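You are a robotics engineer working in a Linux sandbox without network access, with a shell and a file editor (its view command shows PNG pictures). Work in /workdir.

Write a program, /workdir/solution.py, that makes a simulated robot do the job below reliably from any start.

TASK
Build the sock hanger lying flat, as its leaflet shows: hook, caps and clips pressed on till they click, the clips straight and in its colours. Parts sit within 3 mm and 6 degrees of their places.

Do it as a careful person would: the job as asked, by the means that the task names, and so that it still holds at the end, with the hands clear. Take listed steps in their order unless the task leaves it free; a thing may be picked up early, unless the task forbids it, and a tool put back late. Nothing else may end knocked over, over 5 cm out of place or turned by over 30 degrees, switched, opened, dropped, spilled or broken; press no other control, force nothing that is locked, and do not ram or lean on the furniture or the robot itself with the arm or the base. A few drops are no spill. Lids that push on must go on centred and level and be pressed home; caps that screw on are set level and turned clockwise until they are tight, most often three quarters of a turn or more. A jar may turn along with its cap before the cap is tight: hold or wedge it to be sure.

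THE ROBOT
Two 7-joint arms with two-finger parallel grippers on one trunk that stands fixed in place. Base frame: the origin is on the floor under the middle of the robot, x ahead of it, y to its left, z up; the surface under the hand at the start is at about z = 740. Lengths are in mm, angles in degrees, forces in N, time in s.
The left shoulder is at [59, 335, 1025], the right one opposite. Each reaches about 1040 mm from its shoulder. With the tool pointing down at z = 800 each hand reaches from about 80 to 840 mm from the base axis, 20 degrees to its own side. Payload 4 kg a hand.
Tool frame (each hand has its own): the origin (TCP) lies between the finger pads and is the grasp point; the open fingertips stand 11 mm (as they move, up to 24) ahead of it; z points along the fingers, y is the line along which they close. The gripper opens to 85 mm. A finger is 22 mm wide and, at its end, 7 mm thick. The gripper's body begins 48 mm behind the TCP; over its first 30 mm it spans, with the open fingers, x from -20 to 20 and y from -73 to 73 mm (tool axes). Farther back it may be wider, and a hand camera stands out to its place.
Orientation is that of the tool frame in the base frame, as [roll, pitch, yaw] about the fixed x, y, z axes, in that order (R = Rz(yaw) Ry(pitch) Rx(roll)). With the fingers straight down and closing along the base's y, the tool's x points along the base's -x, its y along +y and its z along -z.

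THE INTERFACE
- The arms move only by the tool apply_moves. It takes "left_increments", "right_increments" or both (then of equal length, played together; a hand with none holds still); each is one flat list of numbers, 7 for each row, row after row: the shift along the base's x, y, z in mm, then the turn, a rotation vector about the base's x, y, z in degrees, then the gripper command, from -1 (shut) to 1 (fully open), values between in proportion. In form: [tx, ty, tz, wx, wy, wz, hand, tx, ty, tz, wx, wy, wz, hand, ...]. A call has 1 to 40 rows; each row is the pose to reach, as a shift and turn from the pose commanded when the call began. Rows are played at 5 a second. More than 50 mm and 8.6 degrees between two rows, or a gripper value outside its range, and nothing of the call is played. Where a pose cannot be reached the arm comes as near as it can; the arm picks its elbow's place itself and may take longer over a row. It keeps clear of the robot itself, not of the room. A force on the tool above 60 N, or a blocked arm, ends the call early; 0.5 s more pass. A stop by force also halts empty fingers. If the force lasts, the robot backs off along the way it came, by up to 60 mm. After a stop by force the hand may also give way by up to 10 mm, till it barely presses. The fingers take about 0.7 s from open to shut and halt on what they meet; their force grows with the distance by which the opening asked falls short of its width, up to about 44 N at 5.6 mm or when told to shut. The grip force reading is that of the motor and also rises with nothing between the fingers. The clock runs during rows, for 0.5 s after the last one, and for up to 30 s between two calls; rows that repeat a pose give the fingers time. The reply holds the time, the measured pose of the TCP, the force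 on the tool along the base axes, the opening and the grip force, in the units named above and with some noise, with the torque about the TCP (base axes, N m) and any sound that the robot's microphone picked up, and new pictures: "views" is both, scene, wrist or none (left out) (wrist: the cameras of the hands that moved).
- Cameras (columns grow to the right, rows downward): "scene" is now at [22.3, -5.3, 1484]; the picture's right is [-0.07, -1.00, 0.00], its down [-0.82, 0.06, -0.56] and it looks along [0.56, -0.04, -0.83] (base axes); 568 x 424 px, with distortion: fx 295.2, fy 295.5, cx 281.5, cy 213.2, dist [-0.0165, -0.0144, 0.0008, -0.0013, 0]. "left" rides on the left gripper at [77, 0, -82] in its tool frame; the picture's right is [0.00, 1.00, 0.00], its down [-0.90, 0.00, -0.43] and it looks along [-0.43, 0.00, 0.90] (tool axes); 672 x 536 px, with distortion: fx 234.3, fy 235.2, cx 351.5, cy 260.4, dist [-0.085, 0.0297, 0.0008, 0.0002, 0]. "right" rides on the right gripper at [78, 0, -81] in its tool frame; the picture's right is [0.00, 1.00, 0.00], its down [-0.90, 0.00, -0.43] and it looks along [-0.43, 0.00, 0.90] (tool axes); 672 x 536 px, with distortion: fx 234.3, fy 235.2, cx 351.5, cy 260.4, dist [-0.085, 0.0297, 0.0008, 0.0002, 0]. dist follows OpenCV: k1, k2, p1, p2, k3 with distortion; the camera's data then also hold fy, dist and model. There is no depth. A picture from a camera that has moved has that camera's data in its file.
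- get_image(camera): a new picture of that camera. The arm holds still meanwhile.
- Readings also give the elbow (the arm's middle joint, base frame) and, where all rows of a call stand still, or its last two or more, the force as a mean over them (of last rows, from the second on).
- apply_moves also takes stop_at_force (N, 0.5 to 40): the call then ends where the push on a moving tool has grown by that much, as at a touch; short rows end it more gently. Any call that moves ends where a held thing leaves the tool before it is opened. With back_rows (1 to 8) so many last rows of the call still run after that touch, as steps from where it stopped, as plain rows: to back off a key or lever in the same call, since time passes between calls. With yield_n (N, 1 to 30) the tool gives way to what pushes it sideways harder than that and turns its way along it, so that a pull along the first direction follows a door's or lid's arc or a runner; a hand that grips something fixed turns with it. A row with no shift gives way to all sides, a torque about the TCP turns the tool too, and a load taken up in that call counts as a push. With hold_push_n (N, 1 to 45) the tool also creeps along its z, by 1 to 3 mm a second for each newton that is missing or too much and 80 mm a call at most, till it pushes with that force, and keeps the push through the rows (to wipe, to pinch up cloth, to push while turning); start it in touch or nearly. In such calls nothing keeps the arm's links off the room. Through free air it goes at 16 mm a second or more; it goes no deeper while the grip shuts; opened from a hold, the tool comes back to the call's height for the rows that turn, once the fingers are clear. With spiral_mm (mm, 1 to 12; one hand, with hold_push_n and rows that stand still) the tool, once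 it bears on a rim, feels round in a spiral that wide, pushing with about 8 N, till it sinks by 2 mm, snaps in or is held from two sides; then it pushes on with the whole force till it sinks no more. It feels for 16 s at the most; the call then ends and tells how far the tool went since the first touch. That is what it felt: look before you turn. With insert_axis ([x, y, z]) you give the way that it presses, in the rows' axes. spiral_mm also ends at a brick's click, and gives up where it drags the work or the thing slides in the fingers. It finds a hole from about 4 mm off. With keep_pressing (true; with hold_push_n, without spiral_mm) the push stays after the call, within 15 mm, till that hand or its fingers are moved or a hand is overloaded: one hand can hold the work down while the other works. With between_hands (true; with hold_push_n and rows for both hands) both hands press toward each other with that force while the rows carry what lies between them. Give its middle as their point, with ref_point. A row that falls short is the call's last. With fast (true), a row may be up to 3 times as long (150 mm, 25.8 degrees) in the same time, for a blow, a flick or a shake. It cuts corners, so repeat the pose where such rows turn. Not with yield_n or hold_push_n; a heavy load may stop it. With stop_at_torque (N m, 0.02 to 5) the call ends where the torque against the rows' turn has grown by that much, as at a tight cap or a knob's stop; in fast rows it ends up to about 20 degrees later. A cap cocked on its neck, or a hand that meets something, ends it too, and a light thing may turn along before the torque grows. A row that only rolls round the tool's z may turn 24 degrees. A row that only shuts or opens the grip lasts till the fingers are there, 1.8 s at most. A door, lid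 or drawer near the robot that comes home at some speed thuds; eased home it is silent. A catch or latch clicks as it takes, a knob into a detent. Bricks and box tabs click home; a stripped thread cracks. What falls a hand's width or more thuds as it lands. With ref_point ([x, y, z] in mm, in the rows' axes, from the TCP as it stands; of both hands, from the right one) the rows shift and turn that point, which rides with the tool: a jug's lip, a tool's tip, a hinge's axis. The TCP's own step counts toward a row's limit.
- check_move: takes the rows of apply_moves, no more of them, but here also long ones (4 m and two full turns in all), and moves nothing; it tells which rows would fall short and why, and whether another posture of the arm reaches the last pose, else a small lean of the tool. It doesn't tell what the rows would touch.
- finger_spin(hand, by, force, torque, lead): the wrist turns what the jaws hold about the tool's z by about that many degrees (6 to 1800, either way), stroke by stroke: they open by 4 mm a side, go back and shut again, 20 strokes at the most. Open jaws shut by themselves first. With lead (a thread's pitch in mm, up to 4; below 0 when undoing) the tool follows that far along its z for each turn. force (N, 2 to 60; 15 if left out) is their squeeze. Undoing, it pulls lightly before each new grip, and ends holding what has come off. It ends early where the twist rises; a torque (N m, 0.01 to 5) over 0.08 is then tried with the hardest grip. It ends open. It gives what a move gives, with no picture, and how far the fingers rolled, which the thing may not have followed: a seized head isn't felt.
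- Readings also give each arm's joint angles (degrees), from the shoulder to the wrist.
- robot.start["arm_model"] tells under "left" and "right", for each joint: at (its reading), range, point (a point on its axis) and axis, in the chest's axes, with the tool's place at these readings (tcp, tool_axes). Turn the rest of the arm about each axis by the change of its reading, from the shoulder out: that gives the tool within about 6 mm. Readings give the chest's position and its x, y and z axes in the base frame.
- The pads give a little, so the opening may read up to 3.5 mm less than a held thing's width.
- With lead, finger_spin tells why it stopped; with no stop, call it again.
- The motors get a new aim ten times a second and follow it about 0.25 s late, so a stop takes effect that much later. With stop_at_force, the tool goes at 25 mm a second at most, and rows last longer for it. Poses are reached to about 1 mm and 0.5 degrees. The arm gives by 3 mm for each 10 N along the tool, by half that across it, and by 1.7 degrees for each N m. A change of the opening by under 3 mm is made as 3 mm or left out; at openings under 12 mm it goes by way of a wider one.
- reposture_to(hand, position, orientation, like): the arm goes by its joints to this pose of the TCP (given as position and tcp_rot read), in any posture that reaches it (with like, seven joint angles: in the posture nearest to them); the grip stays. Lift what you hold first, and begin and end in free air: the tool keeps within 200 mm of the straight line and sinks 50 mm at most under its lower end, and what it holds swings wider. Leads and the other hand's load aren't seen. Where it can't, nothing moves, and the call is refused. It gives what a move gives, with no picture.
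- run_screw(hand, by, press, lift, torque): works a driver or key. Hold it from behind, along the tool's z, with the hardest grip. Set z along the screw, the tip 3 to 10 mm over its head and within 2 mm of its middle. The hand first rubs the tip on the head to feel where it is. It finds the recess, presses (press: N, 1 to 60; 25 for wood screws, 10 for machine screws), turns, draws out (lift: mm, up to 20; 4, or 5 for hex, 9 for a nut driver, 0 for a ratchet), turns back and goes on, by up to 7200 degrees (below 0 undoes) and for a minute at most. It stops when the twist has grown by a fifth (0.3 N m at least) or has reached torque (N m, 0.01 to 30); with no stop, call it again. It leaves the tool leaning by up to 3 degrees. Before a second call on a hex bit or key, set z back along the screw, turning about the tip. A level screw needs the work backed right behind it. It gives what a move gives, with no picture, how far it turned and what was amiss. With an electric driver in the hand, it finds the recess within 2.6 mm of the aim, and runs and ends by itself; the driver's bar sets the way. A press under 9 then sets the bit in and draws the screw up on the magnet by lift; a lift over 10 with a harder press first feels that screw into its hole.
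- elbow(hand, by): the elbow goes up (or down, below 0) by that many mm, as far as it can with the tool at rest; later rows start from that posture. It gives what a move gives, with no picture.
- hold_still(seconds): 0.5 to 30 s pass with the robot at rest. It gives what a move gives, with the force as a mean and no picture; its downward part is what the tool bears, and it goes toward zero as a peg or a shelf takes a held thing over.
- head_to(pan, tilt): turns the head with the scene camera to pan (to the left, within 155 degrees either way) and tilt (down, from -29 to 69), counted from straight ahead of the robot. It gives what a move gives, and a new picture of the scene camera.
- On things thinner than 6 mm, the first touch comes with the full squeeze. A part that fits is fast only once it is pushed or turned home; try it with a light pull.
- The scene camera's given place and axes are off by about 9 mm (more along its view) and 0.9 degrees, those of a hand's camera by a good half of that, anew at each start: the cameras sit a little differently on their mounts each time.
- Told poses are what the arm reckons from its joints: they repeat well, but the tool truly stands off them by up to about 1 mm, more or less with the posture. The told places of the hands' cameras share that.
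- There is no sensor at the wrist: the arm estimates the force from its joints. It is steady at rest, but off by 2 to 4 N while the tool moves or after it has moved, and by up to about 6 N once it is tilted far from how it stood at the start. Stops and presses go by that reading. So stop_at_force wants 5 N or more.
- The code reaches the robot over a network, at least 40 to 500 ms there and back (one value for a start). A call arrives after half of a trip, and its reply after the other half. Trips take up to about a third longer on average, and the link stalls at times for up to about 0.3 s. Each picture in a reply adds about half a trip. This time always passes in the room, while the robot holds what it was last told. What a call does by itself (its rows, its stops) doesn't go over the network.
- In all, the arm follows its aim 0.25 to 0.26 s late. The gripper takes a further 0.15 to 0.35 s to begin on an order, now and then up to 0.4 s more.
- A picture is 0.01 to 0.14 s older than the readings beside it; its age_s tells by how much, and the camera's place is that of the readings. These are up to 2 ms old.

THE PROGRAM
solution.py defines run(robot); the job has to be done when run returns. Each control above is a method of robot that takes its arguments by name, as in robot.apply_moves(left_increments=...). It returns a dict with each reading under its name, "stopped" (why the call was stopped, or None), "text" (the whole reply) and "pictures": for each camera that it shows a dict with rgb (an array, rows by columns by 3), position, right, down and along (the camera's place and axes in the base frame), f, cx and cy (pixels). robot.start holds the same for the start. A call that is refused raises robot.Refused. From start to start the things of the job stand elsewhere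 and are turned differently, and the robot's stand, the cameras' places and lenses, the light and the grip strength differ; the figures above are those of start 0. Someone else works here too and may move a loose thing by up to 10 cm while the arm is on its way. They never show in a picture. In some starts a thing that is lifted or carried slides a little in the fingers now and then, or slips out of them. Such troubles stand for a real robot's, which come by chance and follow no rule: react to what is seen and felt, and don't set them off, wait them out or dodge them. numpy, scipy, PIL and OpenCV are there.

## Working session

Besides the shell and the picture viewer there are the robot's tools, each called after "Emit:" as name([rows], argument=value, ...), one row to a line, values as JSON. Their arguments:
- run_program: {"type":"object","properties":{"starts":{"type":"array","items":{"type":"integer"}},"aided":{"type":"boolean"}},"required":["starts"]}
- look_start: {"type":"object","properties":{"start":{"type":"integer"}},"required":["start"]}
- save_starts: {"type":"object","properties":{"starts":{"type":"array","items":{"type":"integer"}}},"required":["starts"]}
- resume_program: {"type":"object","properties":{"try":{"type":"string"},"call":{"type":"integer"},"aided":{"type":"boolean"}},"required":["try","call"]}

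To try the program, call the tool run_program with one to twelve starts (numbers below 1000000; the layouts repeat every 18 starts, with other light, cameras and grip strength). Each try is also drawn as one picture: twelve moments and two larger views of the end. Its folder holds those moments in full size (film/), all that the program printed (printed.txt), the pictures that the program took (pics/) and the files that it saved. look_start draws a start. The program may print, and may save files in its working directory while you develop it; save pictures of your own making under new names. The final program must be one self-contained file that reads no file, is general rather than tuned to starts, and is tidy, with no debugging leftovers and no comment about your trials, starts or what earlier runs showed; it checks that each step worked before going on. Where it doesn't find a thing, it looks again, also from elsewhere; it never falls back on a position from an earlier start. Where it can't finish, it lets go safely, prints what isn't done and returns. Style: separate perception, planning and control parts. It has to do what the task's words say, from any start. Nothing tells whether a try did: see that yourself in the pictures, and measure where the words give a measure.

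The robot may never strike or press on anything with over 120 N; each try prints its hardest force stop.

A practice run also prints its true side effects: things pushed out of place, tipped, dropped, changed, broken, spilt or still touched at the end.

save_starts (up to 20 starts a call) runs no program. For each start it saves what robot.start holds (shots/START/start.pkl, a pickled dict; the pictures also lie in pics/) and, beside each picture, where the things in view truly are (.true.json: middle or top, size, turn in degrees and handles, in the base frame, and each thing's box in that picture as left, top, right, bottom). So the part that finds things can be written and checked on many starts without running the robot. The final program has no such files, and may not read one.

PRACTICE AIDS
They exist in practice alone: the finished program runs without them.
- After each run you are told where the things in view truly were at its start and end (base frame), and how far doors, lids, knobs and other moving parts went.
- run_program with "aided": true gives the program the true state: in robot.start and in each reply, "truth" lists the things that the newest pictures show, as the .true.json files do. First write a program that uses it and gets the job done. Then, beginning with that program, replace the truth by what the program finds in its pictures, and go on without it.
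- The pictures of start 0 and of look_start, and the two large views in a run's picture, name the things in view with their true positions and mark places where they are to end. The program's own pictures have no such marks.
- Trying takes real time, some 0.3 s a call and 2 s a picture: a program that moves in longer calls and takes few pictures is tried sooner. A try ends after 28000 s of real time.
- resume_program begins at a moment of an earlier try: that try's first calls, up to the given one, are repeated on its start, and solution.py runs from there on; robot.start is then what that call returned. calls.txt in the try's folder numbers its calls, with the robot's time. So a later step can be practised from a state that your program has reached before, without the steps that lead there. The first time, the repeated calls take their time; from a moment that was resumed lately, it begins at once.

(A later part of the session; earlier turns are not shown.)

```bash
cd /workdir && cat src/64_handler.py src/70_job.py; cat build.sh wrap/dev_wrap.py; cat lg sm
```

```text
# ======================================================================================
# Control: handling the parts
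# ======================================================================================

PIN_DEPTH = 8.0  # how far a part goes down its pin


class Handler:
    """Picks parts up, lays them down, mounts and straightens them with the working arm."""

    def __init__(self, arms, scene):
        self.arms, self.scene = arms, scene

    @property
    def arm(self):
        return self.arms.working

    def rise(self):
        self.arm.move(self.arm.raised(self.arm.pose, self.scene.level), row_shift=15)

    def check_load(self, view):
        """Sees how the held part really lies in the fingers. Returns whether that is plain."""
        arm = self.arm
        if not arm.grasp.holds(arm.width):
            raise Trouble(f'the {arm.held.name} has slipped out of the fingers')
        part = find_held(view, arm.held)
        if part.score > 0.45:
            arm.grasp.grip = inverse(arm.pose) @ part.pose
        return part.score > 0.45

    def pick(self, grasp):
        arm, part, level = self.arm, grasp.part, self.scene.level
        above = shift(z=24 + grasp.sink) @ grasp.tool
        arm.opening = grasp.opening
        arm.go(arm.raised(above, level), above, then=[grasp.tool])
        short = arm.lower(shift(z=grasp.sink) @ grasp.tool, 4)
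        if short < 2 and grasp.sink > 0.5:
            arm.set_opening(grasp.width + SNUG_GAP)
            short = arm.lower(grasp.tool, 2) / 2
        if short > 2:
            raise Trouble(f'the fingers met something at the {part.name}')
        arm.set_opening(0)
        if not grasp.holds(arm.width) or arm.width > grasp.opening - 2:
            raise Trouble(f'the fingers missed the {part.name}')
        missed_by = inverse(grasp.tool) @ arm.pose
        grasp.grip = shift(0, missed_by[1, 3], 0) @ inverse(missed_by) @ grasp.grip
        arm.grasp = grasp
        self.scene.take(part)
        arm.move(shift(z=8) @ arm.pose, arm.raised(arm.pose, level), row_shift=20)

    def let_go(self):
        """Opens the fingers a little, and draws them back and up."""
        arm = self.arm
        arm.set_opening(arm.width + RELEASE_GAP)
        arm.grasp = None
        back = arm.pose @ shift(z=-22) if arm.pose[2, 2] > -0.85 else shift(z=14) @ arm.pose
        arm.move(back, arm.raised(back, self.scene.level), row_shift=15)

    def lay_down(self, target):
        """Carries the held part to a pose on the board and lets it go there."""
        arm, scene, part = self.arm, self.scene, self.arm.grasp.part
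        tool = target @ inverse(arm.grasp.grip)
        arm.go(arm.raised(tool, scene.level), then=[tool])
        view = arm.look()
        self.check_load(view)
        part.pose = arm.held.pose
        scene.observe(view, apply(target, MIDDLES[part.kind]), 100, arm.held)
        if scene.obstacles(part).space(apply(target, CLOUDS[part.kind])).min() < 3:
            raise Trouble(f'something lies where the {part.name} was to go')
        tool = let_go_at(arm.grasp, target, scene.level) @ inverse(arm.grasp.grip)
        arm.move(shift(z=22) @ tool)
        arm.lower(tool, 4)
        part.pose, part.rest = landing(arm.held, arm.grasp.tips, scene.level)
        part.doubted = False
        scene.loose.append(part)
        scene.fresh, scene.passed_on = [], part
        self.let_go()

    def thread(self, start, goal, tries):
        """Lowers an eye from just above its pin to well down it. Returns whether it went on."""
        arm, search = self.arm, PinSearch()
        for _ in range(tries):
            offset = shift(*search.next_offset())
            arm.settle(offset @ start)
            if arm.lower(offset @ goal, 1.5) < 0.62 * (start[2, 3] - goal[2, 3] - 3):
                return True
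            search.missed(place_of(arm.pose) - place_of(start))
            arm.move(shift(z=start[2, 3] - arm.pose[2, 3] + 1) @ arm.pose)
        return False

    def thread_link(self, slot, tries):
        """Tilts the link onto the bar's pin first, then draws the bar along till the frame's pin fits too."""
        arm, scene = self.arm, self.scene
        seat, tool = scene.place(slot), inverse(arm.grasp.grip)
        pin = apply(scene.bar.pose, [0, slot.seat[1, 3], END_PIN_TOP])
        tilted = turn(z=heading(seat)) @ turn(y=-5) @ shift(RAIL_SPACING / 2)
        start, goal = (shift(*pin + height * UP) @ tilted @ tool for height in (3, -5.5))
        arm.move(shift(z=6) @ start, row_shift=20)
        if not self.thread(start, goal, tries):
            return False
        pin = apply(seat, [-RAIL_SPACING / 2, 0, pin[2] - seat[2, 3] - 5.5])
        if not self.thread(shift(*pin) @ tilted @ tool, shift(z=0.5) @ seat @ tool, 2 * tries):
            return False
        arm.lower(at_height(arm.pose, (seat @ tool)[2, 3]), 1.5)
        return True

    def bring_onto_pin(self, slot):
        """Holds the part beside its pin, sees where both are, and threads it."""
        arm, scene = self.arm, self.scene
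        rails = [scene.frame, scene.bar] if slot.kind == 'link' else [scene.rail(slot.base)]
        for tries in (3, 5, 8):
            hover = hover_pose(slot, scene.place(slot)) @ inverse(arm.grasp.grip)
            arm.go(arm.raised(hover, scene.level), hover, then=[scene.place(slot) @ inverse(arm.grasp.grip)])
            view = arm.look()
            if not self.check_load(view):
                raise Trouble(f'the part for {slot.name} is held badly')
            if min([scene.track(view, rail, arm.held) for rail in rails]) < 0.5:
                raise Trouble('the work has moved')
            seat = scene.place(slot) @ inverse(arm.grasp.grip)
            lowest = shift(z=4 if slot.kind == 'hook' else 0) @ seat
            if headroom(scene.obstacles(None), lowest, hand_points(arm.width, arm.width + RELEASE_GAP, -1)) < 0:
                raise Trouble(f'the fingers have no room at {slot.name}')
            if slot.kind == 'link':
                done = self.thread_link(slot, tries)
            else:
                arm.move(at_height(seat, hover[2, 3]), row_shift=20)
                done = self.thread(shift(z=PIN_DEPTH + 3) @ seat, seat, tries)
            if done:
                return
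            self.rise()
        raise Trouble(f"the pin for {slot.name} wasn't found")

    def look_at_seat(self, slot):
        """How the part under the hand lies in its place, or None if it isn't seen there."""
        self.arm.set_opening(FULL_OPENING)
        view = self.arm.look()
        if self.scene.track(view, self.scene.rail(slot.base)) < 0.5:
            raise Trouble('the work has moved')
        return self.scene.seat_error(view, slot)

    def hover_over(self, slot, holds):
        """Brings either hand over a part. Returns the first of the holds that it can take from there."""
        scene = self.scene
        for arm, hold in itertools.product(self.arms, holds):
            tool = scene.place(slot) @ hold.tool
            if arm.reach.allows(tool, 30) and headroom(scene.relief([p for p in scene.loose if p.slot is not slot]),
                                                       tool, hand_points(0, hold.opening, 1)) > 0:
                if self.arms.use(arm.side).try_going(arm.raised(tool, scene.level), then=[tool]):
                    return hold
        raise Trouble(f'neither hand gets at {slot.name}')

    def press_with_fingertips(self, slot):
        """Presses a part that sits on its pin with the shut fingertips."""
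        hold = self.hover_over(slot, pressing_holds(slot.kind))
        error, arm = self.look_at_seat(slot), self.arm
        if error is None or np.hypot(*error[:2, 3]) > 3:
            raise Trouble(f"the part for {slot.name} isn't on its pin")
        place = self.scene.place(slot) @ turn(z=heading(error))
        arm.clicked = False
        arm.set_opening(0)
        arm.settle(shift(z=12) @ place @ hold.tool)
        if arm.lower(shift(z=-3) @ place @ hold.tool, 1.5) < 7:
            arm.press(apply(place, hold.point))

    def straighten(self, slot, askew):
        """Turns a mounted part straight by shutting the fingers on it where it should lie."""
        hold = self.hover_over(slot, squaring_holds(slot.kind, askew))
        self.look_at_seat(slot)
        arm, tool = self.arm, self.scene.place(slot) @ hold.tool
        arm.set_opening(hold.opening)
        arm.settle(shift(z=18) @ tool)
        if arm.lower(tool, 3) > 2:
            raise Trouble(f'the fingers met something at {slot.name}')
        arm.set_opening(0)
        self.let_go()

    def mount(self, slot):
        """Brings the held part onto its pin, presses it home and checks it."""
        arm, scene, part = self.arm, self.scene, self.arm.grasp.part
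        arm.clicked = False
        self.bring_onto_pin(slot)
        if slot.kind in ('cap', 'clip'):
            arm.lower(at_height(arm.pose, (scene.place(slot) @ inverse(arm.grasp.grip))[2, 3] - 2), 1.5)
            arm.press((place_of(scene.place(slot)) + place_of(arm.pose)) / 2)
        part.pose, part.slot = scene.place(slot), slot
        scene.loose.append(part)
        if arm.clicked:
            scene.fill(slot, part)
        self.let_go()
        if slot.kind == 'link':
            error = self.look_at_seat(slot)
            if error is None or np.hypot(*error[:2, 3]) > 3.5 or abs(heading(error)) > 4:
                raise Trouble(f"{slot.name} doesn't lie on its pins")
            return scene.fill(slot, part)
        if not slot.filled:
            self.press_with_fingertips(slot)
            if not self.arm.clicked:
                raise Trouble(f"{slot.name} didn't click")
            scene.fill(slot, part)
            self.rise()
        error = self.look_at_seat(slot)
        if error is not None and abs(heading(error)) > 2 * STRAIGHT:
            self.straighten(slot, heading(error))

    def free_hand(self):
        """After trouble: lifts the hand clear, and finds out whether it still holds its part."""
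        arm, scene = self.arm, self.scene
        if arm.grasp:
            arm.set_opening(0)
        if arm.grasp and not arm.grasp.holds(arm.width):
            scene.loose += [scene.frame] * (arm.grasp.part is scene.frame)
            arm.grasp = None
        if not arm.grasp and arm.opening == 0 and arm.width > 2:
            arm.set_opening(arm.width + RELEASE_GAP)
        self.rise()

    def withdraw(self):
        """Sets down whatever is held and takes the hand away."""
        arm = self.arm
        if arm.grasp:
            underside = apply(arm.held.pose, HULLS[arm.held.kind])[:, 2].min()
            arm.lower(shift(z=self.scene.level - BOARD_THICKNESS - underside) @ arm.pose, 4)
            self.let_go()
        self.rise()
        self.arms.park()


# ======================================================================================
# Control: the job
# ======================================================================================

MOST_TROUBLES, MOST_STEPS, MOST_INSPECTIONS = 25, 400, 5


class Builder:
    """Looks, plans and acts, one part at a time, till the hanger is built."""

    def __init__(self, robot, arms, scout):
        self.refusal, self.arms, self.scout, self.scene = robot.Refused, arms, scout, scout.scene
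        self.planner = Planner(self.scene, {arm.side: arm.reach for arm in arms})
        self.handler = Handler(arms, self.scene)
        self.part = None  # the one being dealt with
        self.errors, self.inspections = None, 0  # how the parts of the built hanger lay when last seen

    def search(self, slots):
        names = {f'{slot.colour} {slot.kind}' for slot in slots}
        known = [part for part in self.scene.loose if part.name in names]
        for part in known:
            part.failures += 1
        if not self.scout.search([part.middle for part in known],
                                 lambda: self.planner.next_plan(slots, self.arms.working.side)):
            raise Trouble(f'no {" or ".join(sorted(names))} can be found and taken')

    def advance(self, slots):
        """Takes one step toward filling the slots."""
        scene, planner = self.scene, self.planner
        for part in scene.loose:
            if part.kind == slots[0].kind and part.kind in FACES and planner.in_place(part):
                self.part = part
                return scene.fill(slots[0], part) if part in scene.fresh else self.scout.look_at(part, part.yaw + 90)
        plan = planner.next_plan(slots, self.arms.working.side)
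        if plan is None:
            return self.search(slots)
        self.part = plan.grasp.part
        if plan.side != self.arms.working.side or self.part not in scene.fresh:
            self.arms.use(plan.side)
            return self.scout.look_at(self.part, heading(plan.grasp.tool @ DOWN))
        self.handler.pick(plan.grasp)
        return self.handler.mount(plan.slot) if plan.slot else self.handler.lay_down(plan.target)

    def touch_up(self):
        """Inspects the built hanger and straightens what needs it. Returns whether nothing more is to be done."""
        self.errors = self.scout.inspect()
        self.inspections += 1
        crooked = self.planner.crooked(self.errors, self.inspections)
        if self.inspections >= MOST_INSPECTIONS:
            return True
        for slot, askew in crooked:
            self.handler.straighten(slot, askew)
        return not crooked

    def recover(self):
        """After trouble: lays down what is held, and looks again at all that may have changed."""
        scene, arm = self.scene, self.arms.working
        below = np.r_[arm.pose[:2, 3], scene.level]
        self.handler.free_hand()
        if arm.grasp:
            self.handler.lay_down(self.planner.resting_place(arm.grasp, arm.side))
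        self.scout.review()
        self.scout.look_around(below, 230, 170)
        scene.fresh = []

    def step(self):
        """Does the next thing. Returns whether the job is finished."""
        self.part = None
        for rail in self.planner.strayed_rails():
            self.scene.loosen(rail)
        slots = self.scene.next_slots()
        if not slots:
            return self.touch_up()
        self.advance(slots)
        return False

    def build(self):
        troubles, disturbed = 0, False
        for _ in range(MOST_STEPS):
            try:
                if disturbed:
                    self.recover()
                    disturbed = False
                if self.step():
                    return
            except (Trouble, self.refusal) as trouble:
                troubles, disturbed = troubles + 1, True
                print(f'Trouble: {trouble}')
                if troubles > MOST_TROUBLES:
                    raise Trouble('too much went wrong') from trouble
                if self.part:
                    self.part.failures += 1
                    self.part.doubted = bool(self.arms.working.grasp) or self.part.failures > 1
                    self.part = None
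        raise Trouble('the job makes no headway')

    def undone(self):
        if self.scene.next_slots():
            return [slot.name for slot in self.scene.slots if not slot.filled]
        if self.errors is None:
            return ['the final check']
        return [f'the straight seat of {slot.name}' for slot, error in self.errors.items() if not sits_well(error)]


def run(robot):
    arms = Arms(robot)
    scout = Scout(arms)
    try:
        scout.explore()
    except (Trouble, robot.Refused) as trouble:
        print(f'Stopped: {trouble}\nNot done: the whole hanger')
        return
    builder = Builder(robot, arms, scout)
    for stage in (builder.build, builder.handler.withdraw):
        try:
            stage()
        except (Trouble, robot.Refused) as trouble:
            print(f'Stopped: {trouble}')
    undone = builder.undone()
    print('Not done: ' + ', '.join(undone) if undone else 'The sock hanger is built.')
#!/bin/bash
# build.sh [final] [extra python lines]
cd /workdir
cat src/*.py > solution.py
if [ "$1" != final ]; then
  cat wrap/dev_wrap.py >> solution.py
  [ -n "$1" ] && printf '%s\n' "$1" >> solution.py
fi
python3 -c "import ast;ast.parse(open('solution.py').read())" && wc -l solution.py


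# ---------------------------------------------------------------- development logging
import pickle, time, traceback, functools
np.set_printoptions(suppress=True, precision=2, linewidth=250)
LOG = open('log.txt', 'w')
DEV = dict(depth=0, calls=0, looks=[], t=0.0, cpu=time.process_time())
def P(*a): print('  ' * DEV['depth'] + ' '.join(str(x) for x in a), file=LOG, flush=True)
def ps(pose): return f'[{pose[0,3]:.1f} {pose[1,3]:.1f} {pose[2,3]:.1f} h{heading(pose):.1f} t{np.degrees(np.arccos(np.clip(pose[2,2],-1,1))):.1f}]'
def ts(pose):
    y = heading(pose @ DOWN); r = rotation_vector(turn(z=-y) @ pose @ DOWN)
    return f'[{pose[0,3]:.1f} {pose[1,3]:.1f} {pose[2,3]:.1f} y{y:.1f} p{-r[1]:.1f} r{r[0]:.1f}]'
def show(x):
    if isinstance(x, Part): return f'{x.name} r{x.rest} {ps(x.pose)} s{x.score:.2f}'
    if isinstance(x, Slot): return f'<{x.name}>'
    if isinstance(x, Grasp): return f'G({show(x.part)} tool{ts(x.tool)} w{x.width:.1f} o{x.opening:.1f})'
    if isinstance(x, Plan): return f'Plan({x.side} {show(x.grasp)} -> {show(x.slot) if x.slot else ps(x.target)})'
    if isinstance(x, View): return f'view{getattr(x, "number", "")}'
    if isinstance(x, np.ndarray): return (ts(x) if x[2, 2] < -0.2 else ps(x)) if x.shape == (4, 4) else str(x)
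    if isinstance(x, (list, tuple)): return '(' + ', '.join(show(y) for y in x[:12]) + ')'
    if isinstance(x, float): return f'{x:.2f}'
    return str(x)[:80]
def traced(owner, name, result=True, args=True):
    f = getattr(owner, name) if owner else globals()[name]
    @functools.wraps(f)
    def g(*a, **k):
        P(f'> {name}', *(show(x) for x in a[1 if owner else 0:] if args)); DEV['depth'] += 1; t0 = time.process_time()
        try: r = f(*a, **k)
        finally: DEV['depth'] -= 1
        if result and r is not None: P(f'< {name}', show(r), f'({time.process_time() - t0:.1f}s)')
        return r
    setattr(owner, name, g) if owner else globals().__setitem__(name, g)
class Spy:
    def __init__(self, robot): self.r, self.start, self.Refused = robot, robot.start, robot.Refused
    def __getattr__(self, name):
        def call(**k):
            try: o = getattr(self.r, name)(**k)
            except self.Refused as x: P('REFUSED', name, x); raise
            DEV['calls'] += 1; DEV['t'] = o.get('t', DEV['t']); DEV['reply'] = o
            side = k.get('hand') or k.get('camera') or ('left' if 'left_increments' in k else 'right')
            if name != 'get_image':
                pose = shift(*o[side + '_position']); pose[:3, :3] = Rotation.from_euler('xyz', o[side + '_tcp_rot'], degrees=True).as_matrix()
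                n = len(k.get(side + '_increments', ())) // 7
                P(f'#{DEV["calls"]} {DEV["t"]:.0f}s {side[0]} {name if not n else n}', ts(pose), 'F', np.array(o.get(side + '_mean force', o[side + '_contact_force'])).round(0), f'w{o[side + "_width"]}',
                  {a: b for a, b in k.items() if a in ('stop_at_force', 'hold_push_n')} or '', 'STOP ' + str(o['stopped'])[-50:] if o.get('stopped') else '', 'HEARD ' + str(o['heard']) if o.get('heard') else '')
            return o
        return call
_look = Arm.look
def look(self):
    v = _look(self); v.number = DEV['calls'] + 1; b = DEV.get('builder'); sc = b and b.scene
    parts = lambda l: [(p.kind, p.colour, p.pose.copy(), p.rest) for p in l]
    DEV['looks'].append(dict(n=v.number, side=self.side, tool=v.tool, width=v.width, mount=self.camera.mount, cast=self.camera.cast, calibrated=self.camera.calibrated,
        held=self.grasp and parts([self.held])[0], truth=DEV['reply'].get('truth'),
        scene=sc and dict(board=sc.board, rim=sc.rim, leaflet=sc.leaflet, frame=sc.frame.pose, bar=sc.bar and sc.bar.pose, loose=parts(sc.loose), slots=[(s.colour, s.filled) for s in sc.slots])))
    P(f'#{DEV["calls"]} picture {v.number:03d}_{self.side}')
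    return v
Arm.look = look
_observe = Scene.observe
def observe(self, view, focus, radius, held=None):
    t0 = time.process_time(); before = {id(p): (p, p.pose) for p in self.loose}; _observe(self, view, focus, radius, held)
    P(f'observe {show(view)} {np.array(focus)} {radius:.0f} ({time.process_time() - t0:.1f}s)')
    for p in self.loose:
        if id(p) not in before: P('   new', show(p))
        elif p in self.fresh: P('   fresh', show(p), 'moved', (p.pose - before[id(p)][1])[:3, 3])
    for p, _ in before.values():
        if p not in self.loose: P('   gone', show(p))
Scene.observe = observe
_track = Scene.track
def track(self, view, rail, held=None):
    b = rail.pose; f = _track(self, view, rail, held); P('track', rail.kind, f'{f:.2f}', ps(rail.pose), 'moved', ps(inverse(b) @ rail.pose)); return f
Scene.track = track
_held = find_held
def find_held(view, part):
    r = _held(view, part); d = inverse(part.pose) @ r.pose; P('held', show(r), 'moved', d[:3, 3], rotation_vector(d)); return r
for _o, _names in ((Scout, 'find_workplace survey read_leaflet look_at review search'), (Builder, 'recover'),
                   (Handler, 'pick lay_down thread thread_link press_with_fingertips mount straighten withdraw')):
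    for _n in _names.split(): traced(_o, _n)
traced(Planner, 'next_plan', args=False); traced(Scene, 'fill'); traced(Scene, 'loosen'); traced(Arm, 'press'); traced(None, 'calibrate', args=False)
_seat = Scene.seat_error
def seat_error(self, view, slot):
    r = _seat(self, view, slot); P('seat', slot.name, None if r is None else ps(r)); return r
Scene.seat_error = seat_error
_inspect = Scout.inspect
def inspect(self):
    r = _inspect(self); P('INSPECTED', '; '.join(f"{s.name[4:]} " + ('None' if e is None else f'{e[0,3]:.1f} {e[1,3]:.1f} h{heading(e):.1f}') for s, e in r.items())); return r
Scout.inspect = inspect
_init = Scout.__init__
def __init__(self, arms): DEV['builder'] = self; _init(self, arms)
Scout.__init__ = __init__
_Tinit = Trouble.__init__
def _t(self, *a): P('!! TROUBLE', *a); _Tinit(self, *a)
Trouble.__init__ = _t
_run = run
def run(robot):
    try: _run(Spy(robot))
    except Exception: P(traceback.format_exc()); print(traceback.format_exc()[-900:])
    finally:
        P('END', DEV['calls'], 'calls', DEV['t'], 's; cpu', round(time.process_time() - DEV['cpu']))
        pickle.dump(dict(looks=DEV['looks'], start={k: v for k, v in robot.start.items() if k != 'pictures'}), open('looks.pkl', 'wb'))
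#!/bin/bash
# lg RUN FROM TO : compact log;  lg RUN g PATTERN
f=$(ls -d runs/*$1* | tail -1)/log.txt
c() { sed "s/{'stop_at_force': \([0-9]*\)}/s\1/; s/{'hold_push_n': \([0-9]*\)}/H\1/; s/  */ /g; s/ *$//; s/; the commanded pose is now the measured one//; s/ t0.0\]/]/g; s/ 749.[0-9] / /g" | cut -c1-${W:-170}; }
if [ "$2" = g ]; then grep -nE "$3" $f | c; else sed -n "$2,$3p" $f | grep -v 'next_plan$' | c; fi
#!/bin/bash
# sm RUN [FROM [N]] : one line per pick / trouble
f=$(ls -d runs/*$1* | tail -1)/log.txt
grep -nE "TROUBLE|INSPECTED|> straighten|> press_with|END|^ *> pick|> lay_down|> mount|> search|loosen|Traceback" $f | awk -F: -v a=${2:-0} '$1>=a' | sed -E "s/ +/ /g; s/; the commanded pose is now the measured one//; s/ t0.0\]/]/g; s/ 749.[0-9] / /g; s/\.[0-9]+//g; s/ s[01] tool\[[-0-9 ]*/ [/; s/> pick G\(//; s/the (left|right) arm was stopped: stopped in//" | awk '/> (lay_down|mount)/{sub(/^[0-9]+: ?> (lay_down|mount)/," ->"); printf "%s",$0; next}{printf "\n%s",$0}' | cut -c1-${W:-170} | head -${3:-70}
```

```bash
cd /workdir && sed -n 1,75p src/24_layout.py; cat ed.py dev.py; cat t_lk.py; cat t_sim.py
```

```text
# ======================================================================================
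# Perception: the board, the frame and the leaflet
# ======================================================================================

class TopView:
    """A level grid onto which pictures are laid, to be searched for shapes."""

    def __init__(self, centre, half_size, step):
        self.step = step
        axes = [c + step * np.arange(-(half // step), half // step + 1) for c, half in zip(centre[:2], half_size)]
        self.points = np.stack(np.meshgrid(*axes, [centre[2]], indexing='ij'), -1)[:, :, 0]

    def lay(self, view, image):
        """The image on the grid, and where the view is free."""
        pixels = view.pixels(self.points)
        return sample(image, pixels), sample(view.clear, pixels) > 0

    def mosaic(self, views, colour):
        """From -1 where the views agree that the colour is absent to 1 where it is there."""
        laid = [self.lay(view, 2 * view.matte(colour) - 1) for view in views]
        return np.float32(sum(image * seen for image, seen in laid) / np.maximum(sum(seen for _, seen in laid), 1))

    def stencil(self, shape, pose, margin):
        """A shape's footprint around the middle of a square with a margin."""
        solids = [apply(pose, solid)[:, 1::-1] / self.step for solid in shape]
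        half = int(np.linalg.norm(np.vstack(solids), axis=1).max() + margin / self.step) + 1
        mask = np.zeros((8 * half + 4,) * 2, np.uint8)
        for solid in solids:
            cv2.fillConvexPoly(mask, cv2.convexHull(np.round((solid + half) * 4 + 1.5).astype(np.int32)), 1)
        return cv2.resize(np.float32(mask), None, fx=0.25, fy=0.25, interpolation=cv2.INTER_AREA)

    def search(self, evidence, shape, pose, yaws, rim):
        """The x, y and yaw at which the shape is most plainly filled and its rim empty, and how plainly."""
        inside = self.stencil(shape, pose, rim)
        outside = grown(inside > 0.5, round(rim / self.step)) * (1 - inside)
        template = np.float32(inside / inside.sum() - outside / outside.sum()) / 2
        best = (-1.0,)
        for yaw in yaws:
            scores = cv2.filter2D(evidence, -1, rotated(template, yaw), borderType=cv2.BORDER_CONSTANT)
            index = np.unravel_index(np.argmax(scores), scores.shape)
            best = max(best, (float(scores[index]), *self.points[index][:2], yaw))
        return best[1:], best[0]


def rotated(template, yaw):
    middle = (len(template) - 1) / 2
    return cv2.warpAffine(template, cv2.getRotationMatrix2D((middle, middle), float(yaw), 1), template.shape[:2])


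def level_fit(views, shape, colour, pose, reaches):
    return fit([(view, shape, colour, None) for view in views], pose, pose, [20, 20, 0, 0, 0, 5], reaches)


def find_board(views):
    """The middle of the wooden board's top, or None."""
    level = TABLE_HEIGHT + BOARD_THICKNESS
    grid = TopView((600, 0, level), (400, 760), 8)
    (x, y, yaw), score = grid.search(grid.mosaic(views, 'wood'), BOARD, np.eye(4), np.arange(-15, 16, 3), 32)
    return level_fit(views, BOARD, 'wood', shift(x, y, level) @ turn(z=yaw), [14, 8, 4])[0] if score > 0.4 else None


def find_rim(views, board):
    """How much of the table lies before the board: it ends where the picture darkens along its whole width."""
    back, across = np.meshgrid(np.arange(4.0, 120.0), np.arange(-480, 480, 8.0), indexing='ij')
    points = apply(board, np.stack([-BOARD_DEPTH / 2 - back, across, 0 * back - BOARD_THICKNESS], -1))
    steps = []
    for view in views:
        pixels = view.pixels(points)
        logs, seen = sample(view.logs, pixels), sample(view.clear, pixels) > 0
        steps.append(np.where(seen[:-4] & seen[4:], np.tanh(5 * (logs[:-4] - logs[4:])[..., 2]), 0))
    return float(back[2 + np.argmax(np.hstack(steps).sum(1)), 0])


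def sub(path, old, new, count=1):
    path='/workdir/'+path; s=open(path).read(); assert old in s, (path, old[:60]); open(path,'w').write(s.replace(old,new,count))
def between(path, first, last, new):
    path='/workdir/'+path; s=open(path).read(); a=s.index(first); b=s.index(last,a) if last else len(s); open(path,'w').write(s[:a]+new+s[b:])
HEAD,KIT,VIEW,LAY,FIND,S,KIN,P,A,SC,H,J=['src/'+n+'.py' for n in '00_head 10_parts 20_view 24_layout 26_find 30_scene 40_kinematics 44_plan 60_arm 62_scout 64_handler 70_job'.split()]
W='wrap/dev_wrap.py'
import pickle,glob,time,sys
for _f in sorted(glob.glob('/workdir/src/*.py')): exec(compile(open(_f).read(),_f,'exec'))
np.set_printoptions(suppress=True,precision=2,linewidth=200)
def data(s): return pickle.load(open(f'/workdir/data/{s}.pkl','rb'))
def save(n,im): cv2.imwrite('/workdir/v/'+n,np.ascontiguousarray(im[...,::-1]))
def grid(ims,n):
    h=max(i.shape[0] for i in ims); w=max(i.shape[1] for i in ims)
    ims=[np.pad(i,((0,h-i.shape[0]),(0,w-i.shape[1]),(0,0))) for i in ims]; ims+=[ims[0]*0]*(-len(ims)%n)
    return np.vstack([np.hstack(ims[i:i+n]) for i in range(0,len(ims),n)])
def label(im,t,y=14): return cv2.putText(np.ascontiguousarray(im),str(t),(2,y),0,.45,(0,255,0),1)
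def nominal(D):
    F=np.array([t for t in D['things'] if 'frame' in t['name']][0]['centre'])
    fx,y0=515+50*round((F[0]-515)/50),-15+50*round((F[1]+15)/50)
    if abs(F[0]-548)<2: fx=615
    return fx-65,y0
def true_pose(t):
    k=t['name'].split()[-1]; c=(np.min(HULLS[k],0)+np.max(HULLS[k],0))/2
    return shift(*t['centre'])@turn(z=t['yaw']+90)@shift(*-c)
def cast_of(D,side):
    bx,y0=nominal(D); X,Y=np.meshgrid(np.arange(-150,150,5)+bx,np.arange(-420,420,5)+y0); B=np.stack([X,Y,X*0+749],-1)
    p=[p for p in D['pics'] if p['side']==side and p['tag']=='cal'][1]; v=View(p,Camera(),p['tool'],p['width']); uv=v.pixels(B)
    l=sample(v.logs,uv)[sample(v.clear,uv)>0]; return np.median(l-l[:,1:2],0)-WOOD_TINT
def overlay(v,shape,pose,im=None,z=1,col=(0,255,0),colour=None):
    if im is None: im=cv2.resize(v.rgb,None,fx=z,fy=z,interpolation=cv2.INTER_CUBIC)
    px,n,_=v.outline(shape,inverse(v.pose)@pose)
    for q in (px+.5)*z-.5:
        x,y=np.round(q).astype(int)
        if 0<=x<im.shape[1] and 0<=y<im.shape[0]: im[y,x]=col
    return im
CAL=pickle.load(open('/workdir/data/cal.pkl','rb'))
def views_of(s,D=None):
    D=D or data(s); cams={side:Camera(CAL[s,side][0],CAL[s,side][1],True) for side in SIDES}; out=[]
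    for p in D['pics']:
        v=View(p,cams[p['side']],p['tool'],p['width']); v.tag=p['tag'] if isinstance(p['tag'],str) else 'part'; v.side=p['side']; v.truth=p['truth']
        v.target=None if isinstance(p['tag'],str) else p['tag'][1]; out.append(v)
    return D,out
def crop(v,X,r,z,im=None):
    c=v.pixels(np.array(X,float)); im=cv2.resize(v.rgb,None,fx=z,fy=z,interpolation=cv2.INTER_CUBIC) if im is None else im
    return cv2.getRectSubPix(im,(2*r*z,2*r*z),tuple((c+.5)*z))
LAY=pickle.load(open('/workdir/data/lay.pkl','rb'))
def hidden_of(s,v): return grown(v.mask(SHAPES['frame'],CAL[s,v.side][2])|v.mask(LEAFLET_STAND,LAY[s][2]),6)
import json
from PIL import Image
def run_dir(r): return sorted(glob.glob(f'/workdir/runs/*{r}*'))[-1]
_L={}
def looks(r):
    d=run_dir(r)
    if d not in _L: _L[d]=pickle.load(open(d+'/looks.pkl','rb'))
    return _L[d]['looks']
def relook(r,n):
    """view, scene, held as they were when picture n was taken"""
    d=run_dir(r); L=[l for l in looks(r) if l['n']==n][0]
    fs=sorted((f for f in glob.glob(d+'/pics/*.png') if not f.split('/')[-1].startswith('000')),key=lambda f:int(f.split('/')[-1].split('_')[0]))
    f=fs[len(fs)-len(looks(r))+[l['n'] for l in looks(r)].index(n)][:-4]; p=json.load(open(f+'.json')); p['rgb']=np.array(Image.open(f+'.png').convert('RGB'))
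    v=View(p,Camera(L['mount'],L['cast'],L['calibrated']),L['tool'],L['width']); v.truth=L['truth']; v.number=n; S=L['scene']; sc=None
    if S:
        sc=Scene(S['board'],S['rim'],S['frame']); sc.leaflet=S['leaflet']
        sc.loose=[sc.frame if q[0]=='frame' else Part(*q) for q in S['loose']]
        if S['slots']:
            cs=[c for c,_ in S['slots']]; sc.steps=building_steps(cs[-12:-6],cs[-6:])
            for s,(c,fl) in zip(sc.slots,S['slots']): s.filled=fl
        if S['bar'] is not None: sc.bar=Part('bar','teal',S['bar'])
    return v,sc,L['held'] and Part(*L['held'])
def draw_scene(v,sc,held=None,z=2):
    im=cv2.resize(v.rgb,None,fx=z,fy=z,interpolation=cv2.INTER_CUBIC)
    for p in sc.built(): overlay(v,SHAPES[p.kind],p.pose,im,z,(0,255,0))
    for p in sc.loose: overlay(v,SHAPES[p.kind],p.pose,im,z,(255,0,255))
    if held: overlay(v,SHAPES[held.kind],held.pose,im,z,(255,255,255))
    return im
from dev import *
D=pickle.load(open('data/links.pkl','rb'))
def case(i):
    run,n,t=D[i]; v,sc,h=relook(run,n); relief=sc.relief(sc.built()); c=np.array(t['centre'],float)
    hidden=grown(v.mask(LEAFLET_STAND,sc.leaflet),6)|v.silhouette(sc.built()+[p for p in sc.loose if p.kind!='link'])
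    return v,sc,relief,hidden,c,t
def one(i):
    v,sc,relief,hidden,c,t=case(i)
    ps=find_links(v,relief,lambda P:np.linalg.norm((P-c)[...,:2],axis=-1)<40,hidden)
    ob=bool(relief.on_board(apply(shift(*c)@turn(z=t['yaw']+90),[[57,9,0],[-57,9,0],[57,-9,0],[-57,-9,0]])).all())
    if not ps: return i,t.get('tilt',0),ob,None,crop(v,c,85,2)
    p=ps[0]; im=crop(v,c,85,2,overlay(v,SHAPES['link'],p.pose,None,2))
    return i,t.get('tilt',0),ob,(p.rest,round(float(p.score),2),round(float(np.linalg.norm((apply(p.pose,[0,0,6.5])-c)[:2])),1),round(v.share(p),2)),im
if __name__=='__main__':
    import multiprocessing as mp
    cv2.setNumThreads(1)
    R=mp.Pool(2).map(one,range(len(D)))
    pickle.dump(R,open('/tmp/lk.pkl','wb'))
    for name,f in (('up',lambda t:t<45),('side',lambda t:45<=t<150),('down',lambda t:t>=150)):
        for ob in (True,False):
            print(name,'board' if ob else 'off',' '.join(f'{r[0]}:'+('-' if r[3] is None else f'r{r[3][0]}/{r[3][1]}/{r[3][2]}'+('' if r[3][3]>.8 else '(hid)')) for r in R if f(r[1]) and r[2]==ob))
from dev import *
def ps(pose): return f'[{pose[0,3]:.0f} {pose[1,3]:.0f} {pose[2,3]:.1f} h{heading(pose):.0f}]'
def ts(pose):
    y = heading(pose @ DOWN); r = rotation_vector(turn(z=-y) @ pose @ DOWN)
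    return f'[{pose[0,3]:.0f} {pose[1,3]:.0f} {pose[2,3]:.1f} y{y:.0f} p{-r[1]:.0f} r{r[0]:.0f}]'
def load(s):
    parts,st=pickle.load(open(f'data/scene{s}.pkl','rb')); B,rim,L=LAY[s]
    sc=Scene(B,rim,parts[0][2]); sc.leaflet=L
    sc.steps=building_steps('red yellow blue blue yellow red'.split(),'blue red yellow yellow red blue'.split())
    sc.loose+=[Part(*p) for p in parts[1:]]
    R={side:Reach(Kinematics(st,side),side) for side in SIDES}
    for a,b in (SIDES,SIDES[::-1]): R[a].set_room(middle=B[1,3],half_width=TABLE_WIDTH/2-10,leaflet=L,leaflet_width=LEAFLET_WIDTH+20)
    for a,b in (SIDES,SIDES[::-1]): R[a].set_room(other_hand=place_of(R[b].parking)+[30,0,0])
    return sc,R
def sim(s,verbose=True):
    sc,R=load(s); pl=Planner(sc,R); side='right'; n=0; tr=0; T=0; sw=0
    while (slots:=sc.next_slots()) and n<70:
        done=False
        for part,slot in itertools.product(sc.loose,slots):
            if part.kind==slot.kind in('frame','bar') and pl.in_place(part): sc.fill(slot,part); done=True; break
        if done: continue
        t0=time.time(); plan=pl.next_plan(slots,side); n+=1; T+=time.time()-t0
        if plan is None: print(s,'NO PLAN',[x.name for x in slots],[(p.name,p.rest,ps(p.pose)) for p in sc.loose if p.kind==slots[0].kind]); return
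        sw+=side!=plan.side; side=plan.side; g=plan.grasp; p=g.part
        if verbose: print(f'{time.time()-t0:.1f}s',side[0],p.name,f'r{p.rest} t{p.tilt:.0f}',ps(p.pose),ts(g.tool),f'w{g.width:.0f}/{g.opening:.0f}','->',plan.slot.name if plan.slot else ps(plan.target)+ts(plan.target@inverse(g.grip)))
        sc.take(p)
        if plan.slot: p.pose=sc.place(plan.slot); sc.fill(plan.slot,p)
        else:
            tr+=1; p.pose,p.rest=landing(replace(p,pose=plan.target),g.tips,sc.level); sc.loose.append(p); sc.passed_on=p; sc.fresh=[p]
    print(s,'done' if not slots else 'STUCK',n,'plans',tr,'transfers',sw,'switches',f'{T:.0f}s',flush=True)
if __name__=='__main__':
    ss=eval(sys.argv[1])
    for s in ss: sim(s,len(ss)<3)
```

```bash
cd /workdir && cp -r src /tmp/src_before_fix && python3 t_lk.py 2>&1 | cut -c1-900
```

```text
up board 2:r0/0.73/1.0 42:r0/0.79/0.2 44:r0/0.81/0.2 46:r0/0.73/0.6 48:r0/0.74/1.1 50:r0/0.77/0.2 52:r0/0.73/1.0 53:r0/0.81/0.3 55:r0/0.81/0.3 56:r0/0.82/0.6 58:r0/0.8/0.3 60:r0/0.78/0.9 62:r0/0.73/0.1 64:r0/0.76/0.4 66:r0/0.71/0.3
up off 43:r0/0.74/0.3 45:r0/0.73/0.3 47:r0/0.82/0.1 49:r0/0.73/0.7 51:r0/0.81/0.2 54:r0/0.85/0.4 57:r0/0.82/0.7 59:r0/0.88/1.1 61:r0/0.8/0.3 63:r0/0.76/0.9 65:r0/0.82/0.4
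side board 4:r2/0.41/7.3 5:r1/0.75/2.3 6:r2/0.75/2.3 7:r1/0.83/1.7 8:r1/0.81/1.9 9:r1/0.43/2.1 10:r1/0.79/1.9 11:r1/0.84/1.6 12:r1/0.81/1.6 13:r1/0.79/2.1 14:r0/0.39/3.7 15:r1/0.78/2.1 16:r1/0.84/1.2 17:r1/0.79/2.2 18:r1/0.82/1.3 19:r1/0.81/1.6 20:r1/0.74/1.7 21:r1/0.83/1.2 22:r1/0.83/1.2 23:r1/0.8/1.1 24:- 25:- 26:r0/0.38/12.9 27:- 28:- 29:- 30:r1/0.84/1.3 31:r1/0.78/1.5 32:- 33:- 34:r2/0.36/1.7 35:r0/0.33/3.8
side off 0:r0/0.65/7.5 1:r0/0.71/0.4 3:r0/0.6/6.3
down board 36:- 37:- 38:r0/0.47/6.3 39:- 40:r0/0.73/8.0 41:r0/0.67/1.9
down off 
```

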